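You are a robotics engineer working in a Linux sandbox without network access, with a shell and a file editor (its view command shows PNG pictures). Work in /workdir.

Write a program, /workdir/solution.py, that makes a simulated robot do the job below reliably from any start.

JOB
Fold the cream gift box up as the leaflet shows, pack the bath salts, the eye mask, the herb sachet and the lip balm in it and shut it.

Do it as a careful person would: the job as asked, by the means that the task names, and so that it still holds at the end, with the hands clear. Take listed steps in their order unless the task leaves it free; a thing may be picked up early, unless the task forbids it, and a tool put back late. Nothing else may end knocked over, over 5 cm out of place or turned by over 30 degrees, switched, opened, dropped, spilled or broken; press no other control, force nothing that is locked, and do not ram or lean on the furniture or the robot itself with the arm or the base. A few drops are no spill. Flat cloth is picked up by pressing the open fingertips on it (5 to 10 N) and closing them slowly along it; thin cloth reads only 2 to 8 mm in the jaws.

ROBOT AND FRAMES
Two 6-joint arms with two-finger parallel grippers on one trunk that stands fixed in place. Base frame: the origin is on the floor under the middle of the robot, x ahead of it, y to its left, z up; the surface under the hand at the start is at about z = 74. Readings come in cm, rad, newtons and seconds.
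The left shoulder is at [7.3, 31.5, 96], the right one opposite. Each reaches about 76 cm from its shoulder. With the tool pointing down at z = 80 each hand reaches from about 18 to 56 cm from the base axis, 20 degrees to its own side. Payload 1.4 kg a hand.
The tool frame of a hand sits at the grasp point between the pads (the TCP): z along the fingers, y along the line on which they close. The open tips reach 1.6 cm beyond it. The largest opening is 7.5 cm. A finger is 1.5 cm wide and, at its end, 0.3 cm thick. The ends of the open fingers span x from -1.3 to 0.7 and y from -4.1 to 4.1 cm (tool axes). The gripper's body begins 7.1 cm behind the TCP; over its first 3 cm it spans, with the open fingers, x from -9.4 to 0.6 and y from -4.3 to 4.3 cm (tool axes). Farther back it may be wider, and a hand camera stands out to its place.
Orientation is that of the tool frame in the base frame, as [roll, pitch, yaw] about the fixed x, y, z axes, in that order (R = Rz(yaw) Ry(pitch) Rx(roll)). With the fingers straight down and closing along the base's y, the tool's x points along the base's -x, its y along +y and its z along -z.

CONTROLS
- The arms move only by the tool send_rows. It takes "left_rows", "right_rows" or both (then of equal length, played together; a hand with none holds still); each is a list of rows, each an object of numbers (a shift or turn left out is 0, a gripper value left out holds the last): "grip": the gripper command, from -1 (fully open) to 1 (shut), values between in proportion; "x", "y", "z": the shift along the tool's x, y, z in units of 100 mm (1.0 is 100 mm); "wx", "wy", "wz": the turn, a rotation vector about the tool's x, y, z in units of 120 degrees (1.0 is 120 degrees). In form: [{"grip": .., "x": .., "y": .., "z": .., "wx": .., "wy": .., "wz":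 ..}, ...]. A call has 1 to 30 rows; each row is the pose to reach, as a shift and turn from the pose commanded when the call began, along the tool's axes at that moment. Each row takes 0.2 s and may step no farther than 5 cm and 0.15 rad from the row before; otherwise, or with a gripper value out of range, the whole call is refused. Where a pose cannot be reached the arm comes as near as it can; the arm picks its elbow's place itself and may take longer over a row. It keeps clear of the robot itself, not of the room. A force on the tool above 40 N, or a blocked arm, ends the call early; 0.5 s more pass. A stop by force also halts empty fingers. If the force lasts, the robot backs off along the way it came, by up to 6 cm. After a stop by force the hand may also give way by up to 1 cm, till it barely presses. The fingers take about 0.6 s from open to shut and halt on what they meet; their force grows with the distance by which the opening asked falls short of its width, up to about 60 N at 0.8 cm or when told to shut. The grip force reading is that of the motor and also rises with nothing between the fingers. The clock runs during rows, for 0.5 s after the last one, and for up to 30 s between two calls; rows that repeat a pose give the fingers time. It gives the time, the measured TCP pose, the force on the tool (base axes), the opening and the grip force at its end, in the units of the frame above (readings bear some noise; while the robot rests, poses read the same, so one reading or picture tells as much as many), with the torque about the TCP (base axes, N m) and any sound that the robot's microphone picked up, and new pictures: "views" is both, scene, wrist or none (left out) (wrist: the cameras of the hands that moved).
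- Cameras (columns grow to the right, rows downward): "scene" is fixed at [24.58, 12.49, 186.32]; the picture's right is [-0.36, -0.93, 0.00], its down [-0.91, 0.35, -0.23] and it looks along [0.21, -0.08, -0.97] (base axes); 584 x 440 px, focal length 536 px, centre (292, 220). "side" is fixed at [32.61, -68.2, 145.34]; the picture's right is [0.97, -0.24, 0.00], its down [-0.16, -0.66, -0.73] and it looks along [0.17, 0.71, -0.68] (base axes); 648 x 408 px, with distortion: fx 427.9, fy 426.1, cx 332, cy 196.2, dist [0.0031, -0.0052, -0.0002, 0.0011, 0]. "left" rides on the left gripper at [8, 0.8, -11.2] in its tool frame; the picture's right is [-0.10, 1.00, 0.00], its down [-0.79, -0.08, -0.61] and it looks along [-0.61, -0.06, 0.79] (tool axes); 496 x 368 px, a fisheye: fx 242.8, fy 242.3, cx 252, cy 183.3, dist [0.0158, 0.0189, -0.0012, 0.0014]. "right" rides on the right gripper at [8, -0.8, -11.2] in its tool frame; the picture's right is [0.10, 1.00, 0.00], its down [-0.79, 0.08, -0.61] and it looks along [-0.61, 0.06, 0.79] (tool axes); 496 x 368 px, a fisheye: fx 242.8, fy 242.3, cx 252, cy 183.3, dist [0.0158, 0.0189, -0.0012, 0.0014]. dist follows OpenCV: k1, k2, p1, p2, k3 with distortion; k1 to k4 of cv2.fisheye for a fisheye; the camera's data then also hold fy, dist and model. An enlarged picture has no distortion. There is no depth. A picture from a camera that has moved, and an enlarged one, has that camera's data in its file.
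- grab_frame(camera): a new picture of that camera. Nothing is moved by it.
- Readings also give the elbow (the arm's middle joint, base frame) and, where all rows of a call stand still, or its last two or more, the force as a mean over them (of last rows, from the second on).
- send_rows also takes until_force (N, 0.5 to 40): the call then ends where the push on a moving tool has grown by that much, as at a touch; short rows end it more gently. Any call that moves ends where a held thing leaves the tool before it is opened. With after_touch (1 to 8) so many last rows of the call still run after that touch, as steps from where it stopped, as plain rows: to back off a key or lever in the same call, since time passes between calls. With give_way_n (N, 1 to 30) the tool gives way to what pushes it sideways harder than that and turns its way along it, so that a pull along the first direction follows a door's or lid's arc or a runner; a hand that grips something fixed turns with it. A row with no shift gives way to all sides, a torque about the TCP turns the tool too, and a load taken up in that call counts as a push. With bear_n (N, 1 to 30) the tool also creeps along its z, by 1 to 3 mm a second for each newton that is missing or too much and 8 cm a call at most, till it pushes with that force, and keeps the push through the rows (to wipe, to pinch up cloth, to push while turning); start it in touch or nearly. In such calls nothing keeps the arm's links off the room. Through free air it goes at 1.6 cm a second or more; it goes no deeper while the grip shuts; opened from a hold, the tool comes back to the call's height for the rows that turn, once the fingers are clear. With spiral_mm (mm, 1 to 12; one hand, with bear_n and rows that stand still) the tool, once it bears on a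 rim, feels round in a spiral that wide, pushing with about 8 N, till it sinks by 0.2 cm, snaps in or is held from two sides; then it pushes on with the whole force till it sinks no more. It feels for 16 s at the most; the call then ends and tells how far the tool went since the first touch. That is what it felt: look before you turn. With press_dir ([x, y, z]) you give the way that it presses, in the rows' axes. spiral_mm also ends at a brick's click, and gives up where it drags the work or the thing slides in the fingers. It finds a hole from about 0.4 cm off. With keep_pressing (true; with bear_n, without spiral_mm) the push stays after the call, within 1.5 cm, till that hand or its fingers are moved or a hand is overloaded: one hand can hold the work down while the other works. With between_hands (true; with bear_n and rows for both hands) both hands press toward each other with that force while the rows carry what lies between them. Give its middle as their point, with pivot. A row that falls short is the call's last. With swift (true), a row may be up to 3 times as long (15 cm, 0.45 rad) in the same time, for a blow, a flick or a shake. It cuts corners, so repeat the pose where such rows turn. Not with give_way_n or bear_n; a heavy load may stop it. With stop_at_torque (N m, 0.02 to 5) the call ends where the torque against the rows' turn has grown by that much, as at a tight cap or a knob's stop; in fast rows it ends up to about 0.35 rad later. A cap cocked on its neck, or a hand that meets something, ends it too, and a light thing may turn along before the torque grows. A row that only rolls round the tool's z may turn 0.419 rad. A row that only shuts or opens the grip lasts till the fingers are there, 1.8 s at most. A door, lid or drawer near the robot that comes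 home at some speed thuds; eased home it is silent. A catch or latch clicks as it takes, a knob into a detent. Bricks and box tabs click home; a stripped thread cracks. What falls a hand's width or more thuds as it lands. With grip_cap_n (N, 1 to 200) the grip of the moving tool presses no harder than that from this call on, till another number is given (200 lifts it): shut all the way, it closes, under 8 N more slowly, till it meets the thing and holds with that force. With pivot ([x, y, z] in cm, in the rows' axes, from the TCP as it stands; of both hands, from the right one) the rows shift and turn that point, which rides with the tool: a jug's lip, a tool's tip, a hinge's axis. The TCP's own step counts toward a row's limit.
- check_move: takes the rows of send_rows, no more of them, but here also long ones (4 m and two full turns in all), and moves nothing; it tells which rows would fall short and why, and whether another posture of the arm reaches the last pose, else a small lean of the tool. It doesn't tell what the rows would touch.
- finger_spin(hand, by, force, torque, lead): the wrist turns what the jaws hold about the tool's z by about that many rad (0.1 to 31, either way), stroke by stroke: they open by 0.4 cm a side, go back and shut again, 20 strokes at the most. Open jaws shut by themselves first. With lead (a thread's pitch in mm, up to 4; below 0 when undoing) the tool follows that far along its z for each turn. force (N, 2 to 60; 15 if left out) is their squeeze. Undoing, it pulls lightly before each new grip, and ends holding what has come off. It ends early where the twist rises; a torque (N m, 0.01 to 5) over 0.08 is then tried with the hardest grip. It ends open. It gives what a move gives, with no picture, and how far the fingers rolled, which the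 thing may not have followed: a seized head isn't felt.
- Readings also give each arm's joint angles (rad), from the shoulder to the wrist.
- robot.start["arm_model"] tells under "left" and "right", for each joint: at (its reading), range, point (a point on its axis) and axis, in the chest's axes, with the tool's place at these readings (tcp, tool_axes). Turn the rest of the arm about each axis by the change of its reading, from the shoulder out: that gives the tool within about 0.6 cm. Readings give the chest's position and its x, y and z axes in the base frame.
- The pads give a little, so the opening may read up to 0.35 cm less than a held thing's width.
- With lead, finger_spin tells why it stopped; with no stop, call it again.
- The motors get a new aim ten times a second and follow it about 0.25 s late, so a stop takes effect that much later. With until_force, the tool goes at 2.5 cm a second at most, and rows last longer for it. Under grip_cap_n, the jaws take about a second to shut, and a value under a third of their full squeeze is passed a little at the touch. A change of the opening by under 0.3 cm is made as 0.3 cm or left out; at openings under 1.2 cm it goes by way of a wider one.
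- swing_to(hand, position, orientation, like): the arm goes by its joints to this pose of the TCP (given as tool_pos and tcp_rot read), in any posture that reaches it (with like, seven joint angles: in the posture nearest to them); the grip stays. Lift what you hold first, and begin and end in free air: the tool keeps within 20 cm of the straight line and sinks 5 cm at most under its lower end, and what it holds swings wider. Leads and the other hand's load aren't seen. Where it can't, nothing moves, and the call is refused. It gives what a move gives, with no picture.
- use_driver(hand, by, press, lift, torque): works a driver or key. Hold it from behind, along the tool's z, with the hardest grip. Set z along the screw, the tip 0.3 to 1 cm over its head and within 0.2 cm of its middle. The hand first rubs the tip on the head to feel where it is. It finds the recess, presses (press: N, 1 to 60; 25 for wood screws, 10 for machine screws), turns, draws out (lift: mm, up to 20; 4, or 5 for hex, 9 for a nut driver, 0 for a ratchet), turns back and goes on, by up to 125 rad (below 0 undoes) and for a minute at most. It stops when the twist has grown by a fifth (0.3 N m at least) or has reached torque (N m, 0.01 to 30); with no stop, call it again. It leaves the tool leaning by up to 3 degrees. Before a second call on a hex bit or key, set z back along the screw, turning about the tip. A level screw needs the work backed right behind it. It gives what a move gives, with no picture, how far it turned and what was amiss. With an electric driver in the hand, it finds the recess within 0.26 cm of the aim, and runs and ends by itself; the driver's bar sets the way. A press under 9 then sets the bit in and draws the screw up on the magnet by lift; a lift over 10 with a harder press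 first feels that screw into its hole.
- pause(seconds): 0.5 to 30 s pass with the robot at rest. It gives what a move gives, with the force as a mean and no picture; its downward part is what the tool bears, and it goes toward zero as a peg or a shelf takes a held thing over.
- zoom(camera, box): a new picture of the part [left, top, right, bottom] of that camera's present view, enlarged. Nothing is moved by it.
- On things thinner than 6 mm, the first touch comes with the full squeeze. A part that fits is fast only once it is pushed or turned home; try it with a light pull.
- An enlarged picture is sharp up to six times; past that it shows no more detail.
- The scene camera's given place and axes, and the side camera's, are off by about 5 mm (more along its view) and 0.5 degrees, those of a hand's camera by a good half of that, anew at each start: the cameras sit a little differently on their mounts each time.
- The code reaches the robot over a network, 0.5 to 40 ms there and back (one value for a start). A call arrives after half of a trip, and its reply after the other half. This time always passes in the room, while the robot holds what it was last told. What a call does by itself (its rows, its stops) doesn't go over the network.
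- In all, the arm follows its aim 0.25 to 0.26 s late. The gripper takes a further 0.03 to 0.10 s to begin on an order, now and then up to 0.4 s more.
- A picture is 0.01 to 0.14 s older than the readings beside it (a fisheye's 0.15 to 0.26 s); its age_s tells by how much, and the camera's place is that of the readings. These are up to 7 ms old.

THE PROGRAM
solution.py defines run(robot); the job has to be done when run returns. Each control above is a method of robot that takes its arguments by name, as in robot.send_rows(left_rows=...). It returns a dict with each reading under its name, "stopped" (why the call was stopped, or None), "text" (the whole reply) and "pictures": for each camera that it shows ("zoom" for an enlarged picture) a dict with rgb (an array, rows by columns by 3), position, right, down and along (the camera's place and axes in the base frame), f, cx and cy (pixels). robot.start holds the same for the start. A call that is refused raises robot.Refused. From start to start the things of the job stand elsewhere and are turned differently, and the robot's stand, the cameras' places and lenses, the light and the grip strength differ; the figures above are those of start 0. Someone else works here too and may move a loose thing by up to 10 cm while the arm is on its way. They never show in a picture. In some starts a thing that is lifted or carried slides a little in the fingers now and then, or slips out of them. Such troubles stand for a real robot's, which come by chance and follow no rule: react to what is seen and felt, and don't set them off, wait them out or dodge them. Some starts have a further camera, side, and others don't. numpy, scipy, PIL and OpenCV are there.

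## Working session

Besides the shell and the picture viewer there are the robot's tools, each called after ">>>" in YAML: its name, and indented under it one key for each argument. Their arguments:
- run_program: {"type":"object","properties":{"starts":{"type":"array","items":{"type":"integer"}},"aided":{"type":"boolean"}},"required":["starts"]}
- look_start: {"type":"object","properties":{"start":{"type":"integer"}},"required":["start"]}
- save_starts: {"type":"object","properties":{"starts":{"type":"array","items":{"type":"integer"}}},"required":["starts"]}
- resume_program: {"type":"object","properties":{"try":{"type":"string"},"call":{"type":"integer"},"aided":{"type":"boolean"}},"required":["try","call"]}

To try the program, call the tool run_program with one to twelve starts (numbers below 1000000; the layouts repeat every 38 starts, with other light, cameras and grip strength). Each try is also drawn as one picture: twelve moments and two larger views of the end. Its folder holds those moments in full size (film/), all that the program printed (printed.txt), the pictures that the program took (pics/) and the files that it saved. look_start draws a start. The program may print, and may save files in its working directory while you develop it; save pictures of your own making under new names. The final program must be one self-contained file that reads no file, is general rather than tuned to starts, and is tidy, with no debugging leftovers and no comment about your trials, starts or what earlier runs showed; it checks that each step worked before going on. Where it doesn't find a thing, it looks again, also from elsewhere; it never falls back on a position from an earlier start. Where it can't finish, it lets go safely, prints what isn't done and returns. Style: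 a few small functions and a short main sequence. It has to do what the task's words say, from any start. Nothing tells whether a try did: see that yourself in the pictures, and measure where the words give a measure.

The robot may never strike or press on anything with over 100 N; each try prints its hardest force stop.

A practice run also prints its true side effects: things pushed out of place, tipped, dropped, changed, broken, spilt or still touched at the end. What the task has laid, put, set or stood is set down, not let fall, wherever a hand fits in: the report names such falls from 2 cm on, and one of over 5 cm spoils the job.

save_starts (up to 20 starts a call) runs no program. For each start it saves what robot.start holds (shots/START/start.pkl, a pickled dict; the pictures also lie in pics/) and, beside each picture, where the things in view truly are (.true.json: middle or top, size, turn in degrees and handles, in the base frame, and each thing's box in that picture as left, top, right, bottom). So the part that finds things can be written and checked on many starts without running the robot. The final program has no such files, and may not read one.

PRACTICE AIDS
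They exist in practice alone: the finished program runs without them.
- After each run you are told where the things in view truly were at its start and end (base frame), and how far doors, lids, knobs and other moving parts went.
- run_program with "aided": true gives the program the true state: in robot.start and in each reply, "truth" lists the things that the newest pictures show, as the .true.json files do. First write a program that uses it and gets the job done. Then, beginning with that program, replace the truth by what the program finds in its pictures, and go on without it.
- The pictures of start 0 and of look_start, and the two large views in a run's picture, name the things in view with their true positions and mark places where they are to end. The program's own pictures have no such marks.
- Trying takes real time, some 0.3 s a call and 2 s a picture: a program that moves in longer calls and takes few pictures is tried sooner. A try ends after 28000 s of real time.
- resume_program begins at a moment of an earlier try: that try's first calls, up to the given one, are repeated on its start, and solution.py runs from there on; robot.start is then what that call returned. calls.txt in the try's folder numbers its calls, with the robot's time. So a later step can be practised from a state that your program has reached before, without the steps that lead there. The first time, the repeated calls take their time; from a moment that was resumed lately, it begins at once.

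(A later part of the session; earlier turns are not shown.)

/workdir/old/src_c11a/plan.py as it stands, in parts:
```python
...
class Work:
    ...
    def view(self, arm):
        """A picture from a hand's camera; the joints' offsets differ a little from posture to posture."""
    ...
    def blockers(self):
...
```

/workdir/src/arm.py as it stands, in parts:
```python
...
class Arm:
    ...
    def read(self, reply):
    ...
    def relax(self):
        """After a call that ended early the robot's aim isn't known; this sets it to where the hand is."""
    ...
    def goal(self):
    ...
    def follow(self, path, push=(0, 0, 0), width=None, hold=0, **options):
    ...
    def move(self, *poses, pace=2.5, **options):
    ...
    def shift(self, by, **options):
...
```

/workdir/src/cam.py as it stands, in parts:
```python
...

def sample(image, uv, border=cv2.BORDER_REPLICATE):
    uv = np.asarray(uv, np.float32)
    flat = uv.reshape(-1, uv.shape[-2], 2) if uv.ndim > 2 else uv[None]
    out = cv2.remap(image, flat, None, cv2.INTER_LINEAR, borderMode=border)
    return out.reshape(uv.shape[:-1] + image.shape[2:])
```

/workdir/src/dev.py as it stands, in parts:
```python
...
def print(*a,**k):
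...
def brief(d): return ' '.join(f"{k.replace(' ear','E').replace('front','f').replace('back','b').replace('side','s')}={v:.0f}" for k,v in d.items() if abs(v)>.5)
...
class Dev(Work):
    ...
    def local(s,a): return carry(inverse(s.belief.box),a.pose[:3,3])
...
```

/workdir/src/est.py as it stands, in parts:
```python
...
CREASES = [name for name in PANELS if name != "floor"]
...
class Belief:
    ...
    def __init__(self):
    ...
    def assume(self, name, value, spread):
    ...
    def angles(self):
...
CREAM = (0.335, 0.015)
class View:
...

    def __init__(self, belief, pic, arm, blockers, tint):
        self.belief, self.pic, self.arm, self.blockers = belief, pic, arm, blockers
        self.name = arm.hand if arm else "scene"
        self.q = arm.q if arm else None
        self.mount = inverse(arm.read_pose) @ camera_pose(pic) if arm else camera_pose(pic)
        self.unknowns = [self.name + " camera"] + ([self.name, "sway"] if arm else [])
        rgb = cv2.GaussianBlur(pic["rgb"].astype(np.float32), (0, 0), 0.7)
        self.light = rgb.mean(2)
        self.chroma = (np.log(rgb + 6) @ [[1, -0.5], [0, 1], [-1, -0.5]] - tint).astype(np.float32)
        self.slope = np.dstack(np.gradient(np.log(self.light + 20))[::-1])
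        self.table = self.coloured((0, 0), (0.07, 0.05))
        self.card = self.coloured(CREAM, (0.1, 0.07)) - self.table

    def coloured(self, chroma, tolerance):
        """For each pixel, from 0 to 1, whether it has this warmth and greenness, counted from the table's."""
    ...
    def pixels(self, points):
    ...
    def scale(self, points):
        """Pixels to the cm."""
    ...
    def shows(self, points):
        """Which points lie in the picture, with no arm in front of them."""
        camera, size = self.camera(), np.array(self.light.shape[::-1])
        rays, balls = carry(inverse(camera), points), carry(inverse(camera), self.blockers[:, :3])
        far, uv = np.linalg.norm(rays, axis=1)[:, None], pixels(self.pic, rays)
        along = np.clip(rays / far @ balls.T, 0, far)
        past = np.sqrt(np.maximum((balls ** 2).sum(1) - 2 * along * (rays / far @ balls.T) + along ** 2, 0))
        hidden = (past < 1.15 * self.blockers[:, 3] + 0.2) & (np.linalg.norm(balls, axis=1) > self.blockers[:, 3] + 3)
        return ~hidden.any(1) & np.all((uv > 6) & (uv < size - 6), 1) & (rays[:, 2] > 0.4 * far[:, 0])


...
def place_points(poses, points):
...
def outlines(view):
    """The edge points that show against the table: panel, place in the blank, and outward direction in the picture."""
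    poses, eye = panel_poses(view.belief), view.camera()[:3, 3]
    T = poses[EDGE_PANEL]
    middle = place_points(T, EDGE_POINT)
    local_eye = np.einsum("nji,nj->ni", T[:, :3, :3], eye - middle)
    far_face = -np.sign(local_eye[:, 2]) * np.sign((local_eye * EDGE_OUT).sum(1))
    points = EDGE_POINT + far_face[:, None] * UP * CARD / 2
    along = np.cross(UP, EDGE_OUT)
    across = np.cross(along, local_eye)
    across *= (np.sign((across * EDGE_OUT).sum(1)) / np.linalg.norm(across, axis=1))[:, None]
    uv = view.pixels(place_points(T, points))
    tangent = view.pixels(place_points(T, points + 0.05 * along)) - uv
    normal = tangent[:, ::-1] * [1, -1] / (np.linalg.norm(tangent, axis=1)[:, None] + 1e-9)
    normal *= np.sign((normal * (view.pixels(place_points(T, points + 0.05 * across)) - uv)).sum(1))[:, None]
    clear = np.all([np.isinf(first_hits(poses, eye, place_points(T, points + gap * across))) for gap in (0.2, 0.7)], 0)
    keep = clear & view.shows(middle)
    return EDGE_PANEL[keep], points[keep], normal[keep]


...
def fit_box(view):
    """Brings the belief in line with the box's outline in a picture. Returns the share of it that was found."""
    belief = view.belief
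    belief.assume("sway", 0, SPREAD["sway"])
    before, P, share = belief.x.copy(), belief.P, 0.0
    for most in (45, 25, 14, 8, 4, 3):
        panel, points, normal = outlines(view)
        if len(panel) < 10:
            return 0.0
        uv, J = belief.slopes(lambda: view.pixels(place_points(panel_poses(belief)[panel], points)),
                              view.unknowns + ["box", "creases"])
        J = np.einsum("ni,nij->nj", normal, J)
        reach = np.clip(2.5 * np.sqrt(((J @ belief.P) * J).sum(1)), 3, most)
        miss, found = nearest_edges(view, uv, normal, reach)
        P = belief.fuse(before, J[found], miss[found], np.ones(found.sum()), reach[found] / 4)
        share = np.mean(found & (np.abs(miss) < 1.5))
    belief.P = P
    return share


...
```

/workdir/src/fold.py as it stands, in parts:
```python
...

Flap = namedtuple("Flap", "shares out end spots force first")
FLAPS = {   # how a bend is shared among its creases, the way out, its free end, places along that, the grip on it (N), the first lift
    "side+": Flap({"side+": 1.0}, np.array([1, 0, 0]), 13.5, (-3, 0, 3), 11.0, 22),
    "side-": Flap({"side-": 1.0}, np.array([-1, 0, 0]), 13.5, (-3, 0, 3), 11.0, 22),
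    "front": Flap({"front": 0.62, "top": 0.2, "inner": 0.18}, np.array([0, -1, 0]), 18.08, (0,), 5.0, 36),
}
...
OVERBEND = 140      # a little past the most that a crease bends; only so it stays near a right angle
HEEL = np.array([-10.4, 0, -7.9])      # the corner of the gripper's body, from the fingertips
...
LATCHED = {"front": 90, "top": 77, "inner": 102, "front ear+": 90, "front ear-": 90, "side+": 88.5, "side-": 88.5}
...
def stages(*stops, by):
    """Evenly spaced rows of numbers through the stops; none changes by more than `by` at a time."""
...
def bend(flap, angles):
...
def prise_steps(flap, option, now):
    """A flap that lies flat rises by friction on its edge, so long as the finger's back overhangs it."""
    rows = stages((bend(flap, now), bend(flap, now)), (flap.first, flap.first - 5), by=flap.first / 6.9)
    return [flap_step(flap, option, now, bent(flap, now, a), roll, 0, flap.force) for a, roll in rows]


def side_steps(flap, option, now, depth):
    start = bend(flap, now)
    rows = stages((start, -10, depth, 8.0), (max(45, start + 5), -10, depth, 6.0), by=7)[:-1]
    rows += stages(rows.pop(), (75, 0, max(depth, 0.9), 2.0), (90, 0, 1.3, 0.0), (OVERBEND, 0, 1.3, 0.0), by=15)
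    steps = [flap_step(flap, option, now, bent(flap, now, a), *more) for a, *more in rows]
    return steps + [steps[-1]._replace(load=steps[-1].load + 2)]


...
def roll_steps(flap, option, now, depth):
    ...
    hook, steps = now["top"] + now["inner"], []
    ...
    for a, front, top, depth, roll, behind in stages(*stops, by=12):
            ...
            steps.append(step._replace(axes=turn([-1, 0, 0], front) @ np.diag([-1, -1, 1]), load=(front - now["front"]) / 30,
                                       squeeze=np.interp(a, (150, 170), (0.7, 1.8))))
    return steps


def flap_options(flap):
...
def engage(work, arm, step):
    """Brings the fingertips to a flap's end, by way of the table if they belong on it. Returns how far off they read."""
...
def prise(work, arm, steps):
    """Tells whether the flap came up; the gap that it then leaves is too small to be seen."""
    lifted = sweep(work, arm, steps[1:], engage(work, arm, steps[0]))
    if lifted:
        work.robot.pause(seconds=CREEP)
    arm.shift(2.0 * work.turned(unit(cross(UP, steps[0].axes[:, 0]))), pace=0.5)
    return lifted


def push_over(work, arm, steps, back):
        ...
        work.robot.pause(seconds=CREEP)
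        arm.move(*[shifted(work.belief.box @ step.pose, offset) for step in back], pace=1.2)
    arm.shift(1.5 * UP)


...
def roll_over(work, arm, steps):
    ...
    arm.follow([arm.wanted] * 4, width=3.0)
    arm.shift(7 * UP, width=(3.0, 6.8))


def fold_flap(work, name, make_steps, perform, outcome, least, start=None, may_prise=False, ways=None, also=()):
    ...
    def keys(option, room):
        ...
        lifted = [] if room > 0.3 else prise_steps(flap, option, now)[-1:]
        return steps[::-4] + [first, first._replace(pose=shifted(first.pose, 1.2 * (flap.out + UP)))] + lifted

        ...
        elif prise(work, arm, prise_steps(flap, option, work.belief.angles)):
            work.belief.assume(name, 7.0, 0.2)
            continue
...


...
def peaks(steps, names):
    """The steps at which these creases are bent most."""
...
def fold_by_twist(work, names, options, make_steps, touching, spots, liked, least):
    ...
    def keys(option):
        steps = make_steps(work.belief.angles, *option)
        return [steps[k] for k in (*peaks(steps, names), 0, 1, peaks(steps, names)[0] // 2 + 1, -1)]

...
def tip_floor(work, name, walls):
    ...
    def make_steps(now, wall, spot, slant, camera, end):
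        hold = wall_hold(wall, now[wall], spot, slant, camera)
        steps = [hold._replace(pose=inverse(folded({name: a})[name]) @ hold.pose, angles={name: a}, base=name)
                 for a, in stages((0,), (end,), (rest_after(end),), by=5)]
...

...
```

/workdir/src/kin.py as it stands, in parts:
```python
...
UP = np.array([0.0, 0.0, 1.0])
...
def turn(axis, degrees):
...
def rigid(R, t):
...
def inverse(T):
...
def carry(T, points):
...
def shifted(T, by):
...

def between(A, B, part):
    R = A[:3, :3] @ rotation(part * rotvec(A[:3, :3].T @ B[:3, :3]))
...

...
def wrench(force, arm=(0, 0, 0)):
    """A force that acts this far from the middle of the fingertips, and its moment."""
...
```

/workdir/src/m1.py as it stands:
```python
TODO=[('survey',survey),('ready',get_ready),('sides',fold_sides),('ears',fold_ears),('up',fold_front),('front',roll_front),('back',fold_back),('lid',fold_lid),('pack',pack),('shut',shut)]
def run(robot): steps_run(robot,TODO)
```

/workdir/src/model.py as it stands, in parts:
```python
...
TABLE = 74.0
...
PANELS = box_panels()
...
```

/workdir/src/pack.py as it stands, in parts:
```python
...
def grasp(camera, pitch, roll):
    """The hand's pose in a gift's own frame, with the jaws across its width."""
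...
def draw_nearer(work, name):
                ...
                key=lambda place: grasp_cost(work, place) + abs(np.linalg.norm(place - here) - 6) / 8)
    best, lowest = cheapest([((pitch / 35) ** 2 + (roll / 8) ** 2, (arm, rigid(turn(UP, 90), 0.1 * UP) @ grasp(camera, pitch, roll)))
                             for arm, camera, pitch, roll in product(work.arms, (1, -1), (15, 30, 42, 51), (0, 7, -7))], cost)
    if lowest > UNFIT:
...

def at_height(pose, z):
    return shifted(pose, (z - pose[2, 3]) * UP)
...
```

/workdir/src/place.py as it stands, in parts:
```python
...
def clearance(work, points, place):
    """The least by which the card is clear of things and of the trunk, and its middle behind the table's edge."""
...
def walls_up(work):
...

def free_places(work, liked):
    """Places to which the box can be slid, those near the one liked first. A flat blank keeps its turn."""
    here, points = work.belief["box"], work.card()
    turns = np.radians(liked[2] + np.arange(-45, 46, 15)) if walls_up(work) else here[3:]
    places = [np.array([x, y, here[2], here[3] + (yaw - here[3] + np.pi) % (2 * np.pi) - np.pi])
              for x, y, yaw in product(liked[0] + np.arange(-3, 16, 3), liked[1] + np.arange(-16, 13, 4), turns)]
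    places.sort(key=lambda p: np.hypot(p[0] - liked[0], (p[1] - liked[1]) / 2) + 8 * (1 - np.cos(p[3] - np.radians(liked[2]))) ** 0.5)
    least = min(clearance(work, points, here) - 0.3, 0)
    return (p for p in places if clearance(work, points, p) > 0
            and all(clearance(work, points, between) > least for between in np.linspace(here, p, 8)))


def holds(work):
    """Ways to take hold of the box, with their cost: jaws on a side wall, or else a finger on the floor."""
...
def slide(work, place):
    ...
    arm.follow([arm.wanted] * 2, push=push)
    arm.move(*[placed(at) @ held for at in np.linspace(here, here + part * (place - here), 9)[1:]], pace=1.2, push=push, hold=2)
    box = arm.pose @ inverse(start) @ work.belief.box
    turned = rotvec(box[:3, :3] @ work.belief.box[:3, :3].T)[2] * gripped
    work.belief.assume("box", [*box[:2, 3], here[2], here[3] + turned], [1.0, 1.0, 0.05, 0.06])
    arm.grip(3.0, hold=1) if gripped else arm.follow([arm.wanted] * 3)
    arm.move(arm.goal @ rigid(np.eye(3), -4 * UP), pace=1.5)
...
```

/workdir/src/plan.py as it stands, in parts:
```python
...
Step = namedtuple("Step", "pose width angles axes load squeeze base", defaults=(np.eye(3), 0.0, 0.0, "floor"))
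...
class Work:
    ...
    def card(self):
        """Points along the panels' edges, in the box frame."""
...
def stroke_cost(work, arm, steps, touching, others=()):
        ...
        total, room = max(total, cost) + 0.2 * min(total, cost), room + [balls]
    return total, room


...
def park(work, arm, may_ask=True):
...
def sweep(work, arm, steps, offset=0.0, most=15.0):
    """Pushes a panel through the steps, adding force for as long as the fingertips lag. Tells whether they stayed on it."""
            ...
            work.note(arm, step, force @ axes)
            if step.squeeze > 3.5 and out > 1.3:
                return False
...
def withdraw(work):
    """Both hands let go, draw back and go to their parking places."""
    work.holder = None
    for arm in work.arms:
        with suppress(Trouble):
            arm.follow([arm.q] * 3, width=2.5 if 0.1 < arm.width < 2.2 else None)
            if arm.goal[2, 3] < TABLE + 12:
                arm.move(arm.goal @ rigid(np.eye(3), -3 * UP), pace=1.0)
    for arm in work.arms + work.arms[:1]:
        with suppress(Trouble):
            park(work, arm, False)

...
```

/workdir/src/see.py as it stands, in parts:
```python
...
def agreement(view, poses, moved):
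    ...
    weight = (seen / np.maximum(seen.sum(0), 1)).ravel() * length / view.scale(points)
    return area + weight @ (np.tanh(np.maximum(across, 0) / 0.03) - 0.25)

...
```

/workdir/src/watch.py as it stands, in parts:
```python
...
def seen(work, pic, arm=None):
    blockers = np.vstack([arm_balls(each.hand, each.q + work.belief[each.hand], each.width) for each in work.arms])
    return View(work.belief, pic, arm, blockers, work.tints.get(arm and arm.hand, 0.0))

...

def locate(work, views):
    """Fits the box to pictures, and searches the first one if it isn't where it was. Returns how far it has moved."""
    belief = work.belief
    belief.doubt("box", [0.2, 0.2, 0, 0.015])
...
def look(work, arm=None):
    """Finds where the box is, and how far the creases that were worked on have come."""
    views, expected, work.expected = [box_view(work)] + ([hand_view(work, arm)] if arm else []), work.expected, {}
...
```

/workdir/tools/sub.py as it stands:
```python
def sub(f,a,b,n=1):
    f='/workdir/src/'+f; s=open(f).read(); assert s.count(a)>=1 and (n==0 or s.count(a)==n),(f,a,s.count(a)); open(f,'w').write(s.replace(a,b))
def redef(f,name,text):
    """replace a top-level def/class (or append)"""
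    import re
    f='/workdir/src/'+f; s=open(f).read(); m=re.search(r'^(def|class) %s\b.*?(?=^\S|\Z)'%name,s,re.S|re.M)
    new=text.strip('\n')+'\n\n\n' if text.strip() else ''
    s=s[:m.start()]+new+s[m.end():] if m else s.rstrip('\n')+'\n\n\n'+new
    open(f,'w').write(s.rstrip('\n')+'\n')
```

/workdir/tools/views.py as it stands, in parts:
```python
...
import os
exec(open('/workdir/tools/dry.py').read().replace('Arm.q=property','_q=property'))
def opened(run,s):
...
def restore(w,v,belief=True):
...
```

```bash
cd /workdir && cat > /tmp/ed.py <<'E'
import sys; sys.path.insert(0,'/workdir/tools')
from sub import *
sub('cam.py','''def sample(image''','''def rays(pic):
    """The direction in which each pixel looks, in the camera's own axes."""
    v, u = np.indices(pic["rgb"].shape[:2]) + 0.5
    x, y = (u - pic["cx"]) / pic["f"], (v - pic["cy"]) / pic["f"]
    r = np.hypot(x, y) + 1e-9
    z = r / np.tan(r / np.polyval([*pic["dist"][::-1], 1], r ** 2)) if pic.get("model") == "fisheye" else np.ones_like(r)
    return np.dstack([x, y, z])


def sample(image''')
sub('est.py','def __init__(self, belief, pic, arm, blockers, tint):','def __init__(self, belief, pic, arm, blockers, tint, edge):')
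sub('est.py','''        self.card = self.coloured(CREAM, (0.1, 0.07)) - self.table
''','''        self.cream = self.coloured(CREAM, (0.1, 0.07))
        (ahead, _, up), (x, _, z) = np.moveaxis(rays(pic) @ self.camera()[:3, :3].T, 2, 0), self.camera()[:3, 3]
        self.card = (self.cream - self.table) * ((up < 0) & (ahead * (z - TABLE) > (x - edge) * up))
''')
sub('est.py','''        rays, balls = carry(inverse(camera), points), carry(inverse(camera), self.blockers[:, :3])
        far, uv = np.linalg.norm(rays, axis=1)[:, None], pixels(self.pic, rays)
        along = np.clip(rays / far @ balls.T, 0, far)
        past = np.sqrt(np.maximum((balls ** 2).sum(1) - 2 * along * (rays / far @ balls.T) + along ** 2, 0))''','''        local, balls = carry(inverse(camera), points), carry(inverse(camera), self.blockers[:, :3])
        far, uv = np.linalg.norm(local, axis=1)[:, None], pixels(self.pic, local)
        along = np.clip(local / far @ balls.T, 0, far)
        past = np.sqrt(np.maximum((balls ** 2).sum(1) - 2 * along * (local / far @ balls.T) + along ** 2, 0))''')
sub('est.py','(rays[:, 2] > 0.4','(local[:, 2] > 0.4')
sub('est.py','''    """Brings the belief in line with the box's outline in a picture. Returns the share of it that was found."""''','''    """Brings the belief in line with the box's outline in a picture. Returns the share of it that was found, and notes the
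    panels that weren't."""''')
sub('est.py','''        share = np.mean(found & (np.abs(miss) < 1.5))
    belief.P = P
    return share''','''    belief.P, found = P, found & (np.abs(miss) < 1.5)
    view.missed = [name for k, name in enumerate(CREASES, 1) if np.sum(panel == k) > 12 and found[panel == k].mean() < 0.2]
    return found.mean()''')
sub('est.py','before, P, share = belief.x.copy(), belief.P, 0.0','before = belief.x.copy()')
sub('est.py','''        self.name = arm.hand if arm else "scene"
''','''        self.name, self.missed = arm.hand if arm else "scene", []
''')
sub('watch.py','work.tints.get(arm and arm.hand, 0.0))','work.tints.get(arm and arm.hand, 0.0), work.edge)')
sub('watch.py','''    locate(work, views)
    if expected:''','''    locate(work, views)
    expected = {**{name: work.belief.angles[name] for view in views for name in view.missed}, **expected}
    if expected:''')
sub('watch.py','and how far the creases that were worked on have come','and how far the creases that were worked on, or are amiss, have come')
sub('see.py','''    return area + weight @ (np.tanh(np.maximum(across, 0) / 0.03) - 0.25)''','''    within = view.pixels(place_points(T, flat - 0.6 * out))
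    breadth = np.abs(((within - uv) * along[:, ::-1]) @ [1, -1]) / length / view.scale(points)
    return area + weight @ (np.tanh(np.maximum(across, 0) / 0.03) - 0.25 - breadth * (1 - sample(view.cream, within)))''')
# plan
sub('plan.py','    return total, room\n','    return total, [np.vstack(room)]\n')
sub('plan.py','''            if step.squeeze > 3.5 and out > 1.3:''','''            if step.squeeze > 3.5 and out > 1.3 or not step.width and into < -2.8:''')
sub('plan.py','''    work.holder = None
    for arm in work.arms:
        with suppress(Trouble):
            arm.follow([arm.q]''','''    arms, work.holder = sorted(work.arms, key=lambda arm: arm is work.holder), None
    for arm in arms:
        with suppress(Trouble):
            arm.follow([arm.q]''')
sub('plan.py','for arm in work.arms + work.arms[:1]:\n        with suppress(Trouble):\n            park(work, arm, False)','for arm in arms + arms[:1]:\n        arm.relax()\n        with suppress(Trouble):\n            park(work, arm, False)')
# fold
sub('fold.py','"shares out end spots force first"','"shares out end spots force"'); sub('fold.py',', the grip on it (N), the first lift',', the push against it (N)')
sub('fold.py','11.0, 22)','11.0)',2); sub('fold.py','5.0, 36)','5.0)')
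sub('fold.py','''    rows = stages((bend(flap, now), bend(flap, now)), (flap.first, flap.first - 5), by=flap.first / 6.9)
''','''    rows = stages((0, 0), (22, 15), (35, 18), by=3.3)
''')
sub('fold.py','work.belief.assume(name, 7.0, 0.2)','work.belief.assume(name, 9.0, 0.2)')
sub('fold.py','''    rows = stages((start, -10, depth, 8.0), (max(45, start + 5), -10, depth, 6.0), by=7)[:-1]
''','''    squeeze = np.interp(start, (15, 35), (8.0, 2.0))
    rows = stages((start, -10, depth, squeeze), (max(45, start + 5), -10, depth, 0.75 * squeeze), by=7)[:-1]
''')
sub('fold.py','''(75, 0, max(depth, 0.9), 2.0), (90, 0, 1.3, 0.0), (OVERBEND, 0, 1.3, 0.0), by=15)''','''(max(75, start + 8), 0, 1.3, 2.0), (90, 0, 1.6, 0.0), (OVERBEND, 0, 1.4, 0.0), by=12)''')
sub('fold.py','''for step in back], pace=1.2)
    arm.shift(1.5 * UP)''','''for step in back], pace=1.2)
    arm.move(at_height(arm.goal, max(TABLE + 6.5, arm.goal[2, 3] + 2.5)), pace=1.5)''')
redef('pack.py','at_height','')
sub('kin.py','''def between(A''','''def at_height(T, z):
    return shifted(T, (z - T[2, 3]) * UP)


def between(A''')
sub('fold.py','''(0.7, 1.8))))
    return steps
''','''(0.7, 1.8))))
    R, x = steps[-1].pose[:3, :3], steps[-1].pose[0, 3]
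    return steps + [Step(rigid(R, [x, -7.45, z - (R @ HEEL)[2]]), 1.05, LATCHED) for z in (5.15, 10.0)]
''')
sub('fold.py','''    sweep(work, arm, steps[1:], engage(work, arm, steps[0]))
    R, clicks = steps[-1].pose[:3, :3], arm.clicks + 2
    pose, heel = rigid(R, [steps[-1].pose[0, 3], -7.45, 5.15 - (R @ HEEL)[2]]), wrench(-UP, work.turned(0.8 * R @ HEEL))
''','''    sweep(work, arm, steps[1:-2], engage(work, arm, steps[0]))
    pose, clicks = steps[-2].pose, arm.clicks + 2
    heel = wrench(-UP, work.turned(0.8 * pose[:3, :3] @ HEEL))
''')
sub('fold.py','arm.shift(7 * UP, width=(3.0, 6.8))','arm.move(work.belief.box @ steps[-1].pose, width=(3.0, 6.8))')
sub('fold.py','return steps[::-4] + [first,','return steps[-1:] + steps[-3::-3] + [first,')
sub('fold.py','''        return [steps[k] for k in (*peaks(steps, names), 0, 1, peaks(steps, names)[0] // 2 + 1, -1)]''','''        return [steps[k] for k in (*peaks(steps, names), 0, 1, -1, *range(4, max(peaks(steps, names)) - 1, 3))]''')
sub('fold.py','angles={name: a}, base=name)','angles={wall: now[wall], name: a}, base=name)')
# place
redef('place.py','free_places','''
def free_places(work, liked):
    """Places to which the box can be slid, those near the one liked or its mirror image first. A flat blank keeps its turn."""
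    here, points, places = work.belief["box"], work.card(), []
    for more, (x, y, yaw) in ((0, liked), (5, (liked[0], -liked[1], 180 - liked[2]))):
        turns = np.radians(yaw + np.arange(-45, 46, 15)) if walls_up(work) else here[3:]
        for ahead, aside, turned in product(max(-3, work.edge + 4.2 - x) + np.arange(0, 19, 3), range(-24, 13, 4), turns):
            cost = more + np.hypot(ahead, aside / 2) + 8 * (1 - np.cos(turned - np.radians(yaw))) ** 0.5
            places.append((cost, x + ahead, y + aside, here[2], here[3] + (turned - here[3] + np.pi) % (2 * np.pi) - np.pi))
    least = min(clearance(work, points, here) - 0.3, 0)
    return (place for place in np.array(sorted(places))[:, 1:] if clearance(work, points, place) > 0
            and all(clearance(work, points, on_way) > least for on_way in np.linspace(here, place, 12)))
''')
sub('place.py','''pace=1.2, push=push, hold=2)
''','''pace=1.2, push=push, hold=2)
    end = arm.goal[:3, 3] + start[:3, 3] - carry(work.belief.box, held[:3, 3])
    for _ in range(2):
        arm.shift(np.clip(end - arm.pose[:3, 3], -1.5, 1.5) * [1, 1, 0], pace=0.5, push=push)
''')
sub('pack.py','''[((pitch / 35) ** 2 + (roll / 8) ** 2, (arm, rigid(turn(UP, 90), 0.1 * UP) @ grasp(camera, pitch, roll)))
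                             for arm, camera, pitch, roll in product(work.arms, (1, -1), (15, 30, 42, 51), (0, 7, -7))]''','''[((pitch / 35) ** 2 + (roll / 8) ** 2 + abs(y), (arm, rigid(turn(UP, 90), [0, y, 0.1]) @ grasp(camera, pitch, roll)))
                             for arm, camera, pitch, roll, y in product(work.arms, (1, -1), (15, 30, 42, 51, -20, -33), (0, 7, -7), (0, 1, -1))]''')
E
python3 /tmp/ed.py; cat > tools/v1.py <<'E'
"""replays the stored looks"""
exec(open('/workdir/tools/views.py').read())
from multiprocessing import Pool
import io,contextlib
exec(os.environ.get('P',''))
def one(d):
    global box_view,hand_view
    w,V=opened(d[5:8],d.split('start')[1]); out=[]; N={v['n']:v for v in V}
    for n in map(int,re.findall(r'  look (\d+) expected \S+=',open(d+'/notes.txt').read())):
        vs=[N[n-1],N[n]] if N[n]['hand'] else [N[n]]; views=[restore(w,v) for v in vs]; true=w.robot.angles(vs[-1]['T']); e=w.expected
        box_view=lambda w:views[0]; hand_view=lambda w,a:views[1]; old=w.belief.angles
        with contextlib.redirect_stdout(io.StringIO()): look(w,views[-1].arm)
        now=w.belief.angles; miss={k for v in views for k in v.missed}; names=[k for k in true if k in e or abs(now[k]-old[k])>4]; err=max(abs(now[k]-true[k]) for k in names)
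        out.append((err,f"{d[5:8]}:{d.split('start')[1]}:{n} "+' '.join(f"{brief({k:1})[:-2]}={now[k]:.0f}({true[k]:.0f})" for k in names)))
    return out
if __name__=='__main__':
    R=sum(Pool(2).map(one,[d for r in sys.argv[1:] for d in glob.glob('runs/%03d_start'%int(r.split(':')[0])+(r.split(':')+['*'])[1])],1),[])
    print(' | '.join(l for e,l in R if e>float(os.environ.get('TH',4))))
    print(len(R),np.percentile([e for e,_ in R],[50,75,90,100]))
E
export OMP_NUM_THREADS=1 OPENBLAS_NUM_THREADS=1; time python3 tools/v1.py 83
```

```text
083:8:189 s+=80(82) fE-=25(-1) bE+=89(87) | 083:32:295 s+=89(80) fE-=83(82) s-=81(81) | 083:5:198 wing+=10(1) s-=82(81) bE-=81(82) | 083:19:172 s+=80(81) bE+=86(86) s-=59(49) | 083:16:127 s-=8(3) | 083:16:292 s+=83(81) wing+=-8(0) | 083:16:313 s+=72(81) | 083:16:345 s+=80(81) wing+=9(-0) flap=4(0) | 083:16:368 s+=76(81) wing+=3(-0) | 083:16:382 s+=73(81) wing+=2(-0) | 083:16:404 s+=80(81) wing+=9(-0) | 083:16:417 s+=75(81) bE+=4(-1) wing+=8(-0) | 083:16:429 s+=80(81) wing+=9(-0) | 083:16:455 s+=81(81) wing+=8(-0) | 083:16:486 s+=54(67) wing+=9(-0) | 083:16:583 fE+=5(-1) s-=74(73) bE-=80(80) | 083:2:66 s-=15(0) | 083:2:95 s-=13(0) | 083:2:134 s-=14(0) | 083:2:172 fE+=4(0) s-=14(0) | 083:2:215 s-=9(1) | 083:2:265 s-=13(0) | 083:2:303 s-=12(0) | 083:2:332 s-=9(4)
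79 [ 1.59  6.9  10.04 26.45]
real	4m7.646s
user	6m41.022s
sys	0m1.738s
```

```bash
cd /workdir && cat > /tmp/ed.py <<'E'
import sys; sys.path.insert(0,'/workdir/tools')
from sub import *
sub('est.py','''        self.card = (self.cream - self.table) * ((up < 0) & (ahead * (z - TABLE) > (x - edge) * up))
''','''        self.over_table = ((up < 0) & (ahead * (z - TABLE) > (x - edge) * up)).astype(np.float32)
        self.card = (self.cream - self.table) * self.over_table
''')
sub('est.py','keep = clear & view.shows(middle)','keep = clear & view.shows(middle) & (sample(view.over_table, uv + 4 * normal) > 0.5)')
sub('est.py','''    view.missed = [name for k, name in enumerate(CREASES, 1) if np.sum(panel == k) > 12 and found[panel == k].mean() < 0.2]
''','''    view.support = np.bincount(panel, np.where(found, 3, -1), len(PANELS))[1:]
''')
sub('est.py','''Returns the share of it that was found, and notes the
    panels that weren't."""''','''Returns the share of it that was found, and notes
    how well each panel is borne out."""''')
sub('est.py','self.name, self.missed = arm.hand if arm else "scene", []','self.name, self.support = arm.hand if arm else "scene", np.zeros(len(CREASES))')
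sub('watch.py','''    expected = {**{name: work.belief.angles[name] for view in views for name in view.missed}, **expected}
''','''    amiss = [name for name, support in zip(CREASES, sum(view.support for view in views)) if support < -10]
    expected = {**{name: work.belief.angles[name] for name in amiss}, **expected}
''')
E
python3 /tmp/ed.py; export OMP_NUM_THREADS=1 OPENBLAS_NUM_THREADS=1; time python3 tools/v1.py 83:8 83:32 83:19 83:9; time python3 tools/t6.py 18 24 31 16
```

```text
multiprocessing.pool.RemoteTraceback: 
"""
Traceback (most recent call last):
  File "/workdir/tools/v1.py", line 13, in one
    now=w.belief.angles; miss={k for v in views for k in v.missed}; names=[k for k in true if k in e or abs(now[k]-old[k])>4]; err=max(abs(now[k]-true[k]) for k in names)
                                                         ^^^^^^^^
AttributeError: 'View' object has no attribute 'missed'
"""

The above exception was the direct cause of the following exception:

Traceback (most recent call last):
  File "/workdir/tools/v1.py", line 17, in <module>
    R=sum(Pool(2).map(one,[d for r in sys.argv[1:] for d in glob.glob('runs/%03d_start'%int(r.split(':')[0])+(r.split(':')+['*'])[1])],1),[])
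          ~~~~~~~~~~~^^^^^^^^^^^^^^^^^^^^^^^^^^^^^^^^^^^^^^^^^^^^^^^^^^^^^^^^^^^^^^^^^^^^^^^^^^^^^^^^^^^^^^^^^^^^^^^^^^^^^^^^^^^^^^^^^^^^
AttributeError: 'View' object has no attribute 'missed'

real	0m10.537s
user	0m15.291s
sys	0m0.288s
multiprocessing.pool.RemoteTraceback: 
"""
Traceback (most recent call last):
  File "/workdir/tools/t6.py", line 27, in one
    try: print(n); f(w)
                   ~^^^
  File "/workdir/src/pack.py", line 235, in shut
    withdraw(work)
    ~~~~~~~~^^^^^^
  File "/workdir/src/plan.py", line 254, in withdraw
    arm.relax()
    ~~~~~~~~~^^
  File "/workdir/src/arm.py", line 50, in relax
    self.read(self.robot.swing_to(hand=self.hand, position=(self.aim[:3, 3] - TIP * R[:, 2]).tolist(),
              ~~~~~~~~~~~~~~~~~~~^^^^^^^^^^^^^^^^^^^^^^^^^^^^^^^^^^^^^^^^^^^^^^^^^^^^^^^^^^^^^^^^^^^^^
  File "/workdir/src/dev.py", line 23, in f
    r=getattr(s.r,name)(**kw); s.n+=1; s.note(r); return r
      ~~~~~~~^^^^^^^^^^
AttributeError: 'Fake' object has no attribute 'swing_to'
"""

The above exception was the direct cause of the following exception:

Traceback (most recent call last):
  File "/workdir/tools/t6.py", line 35, in <module>
    for r in Pool(2).imap(one,sys.argv[1:] or range(38)): print(r,flush=True)
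             ~~~~~~~~~~~~^^^^^^^^^^^^^^^^^^^^^^^^^^^^^^^
AttributeError: 'Fake' object has no attribute 'swing_to'

real	2m25.860s
user	4m46.681s
sys	0m0.520s
```

```bash
cd /workdir && sed -i 's/ miss={k for v in views for k in v.missed};//' tools/v1.py && echo "    def swing_to(s,**k): return dict(s.st,stopped=None)" >> tools/fake.py; export OMP_NUM_THREADS=1 OPENBLAS_NUM_THREADS=1; time python3 tools/v1.py 83:8 83:32 83:19 83:9; time python3 tools/t6.py 18 24 31 16
```

```text
083:32:170 s+=82(80) bE+=91(86) | 083:32:295 s+=89(80) fE-=83(82) s-=81(81)
26 [1.66 2.03 3.28 8.17]
START 18 [ 46. -21. 196.] edge 34 /sides /sides /up /lid /lid END 493 951 120
START 24 [ 53. -24. 148.] edge 38 /sides /sides /up /front /back /lid /lid END 516 993 129
START 31 [ 52. -19.  39.] edge 29 /sides /sides /up /lid /lid END 489 932 142
START 16 [ 46. -15. 173.] edge 34 /sides /sides /back /lid /lid END 488 946 114
real	0m43.041s
user	1m21.099s
sys	0m0.612s

real	4m22.453s
user	8m19.304s
sys	0m0.442s
```

```bash
cd /workdir && python3 tools/mk.py m1.py
```

```text
(no output)
```

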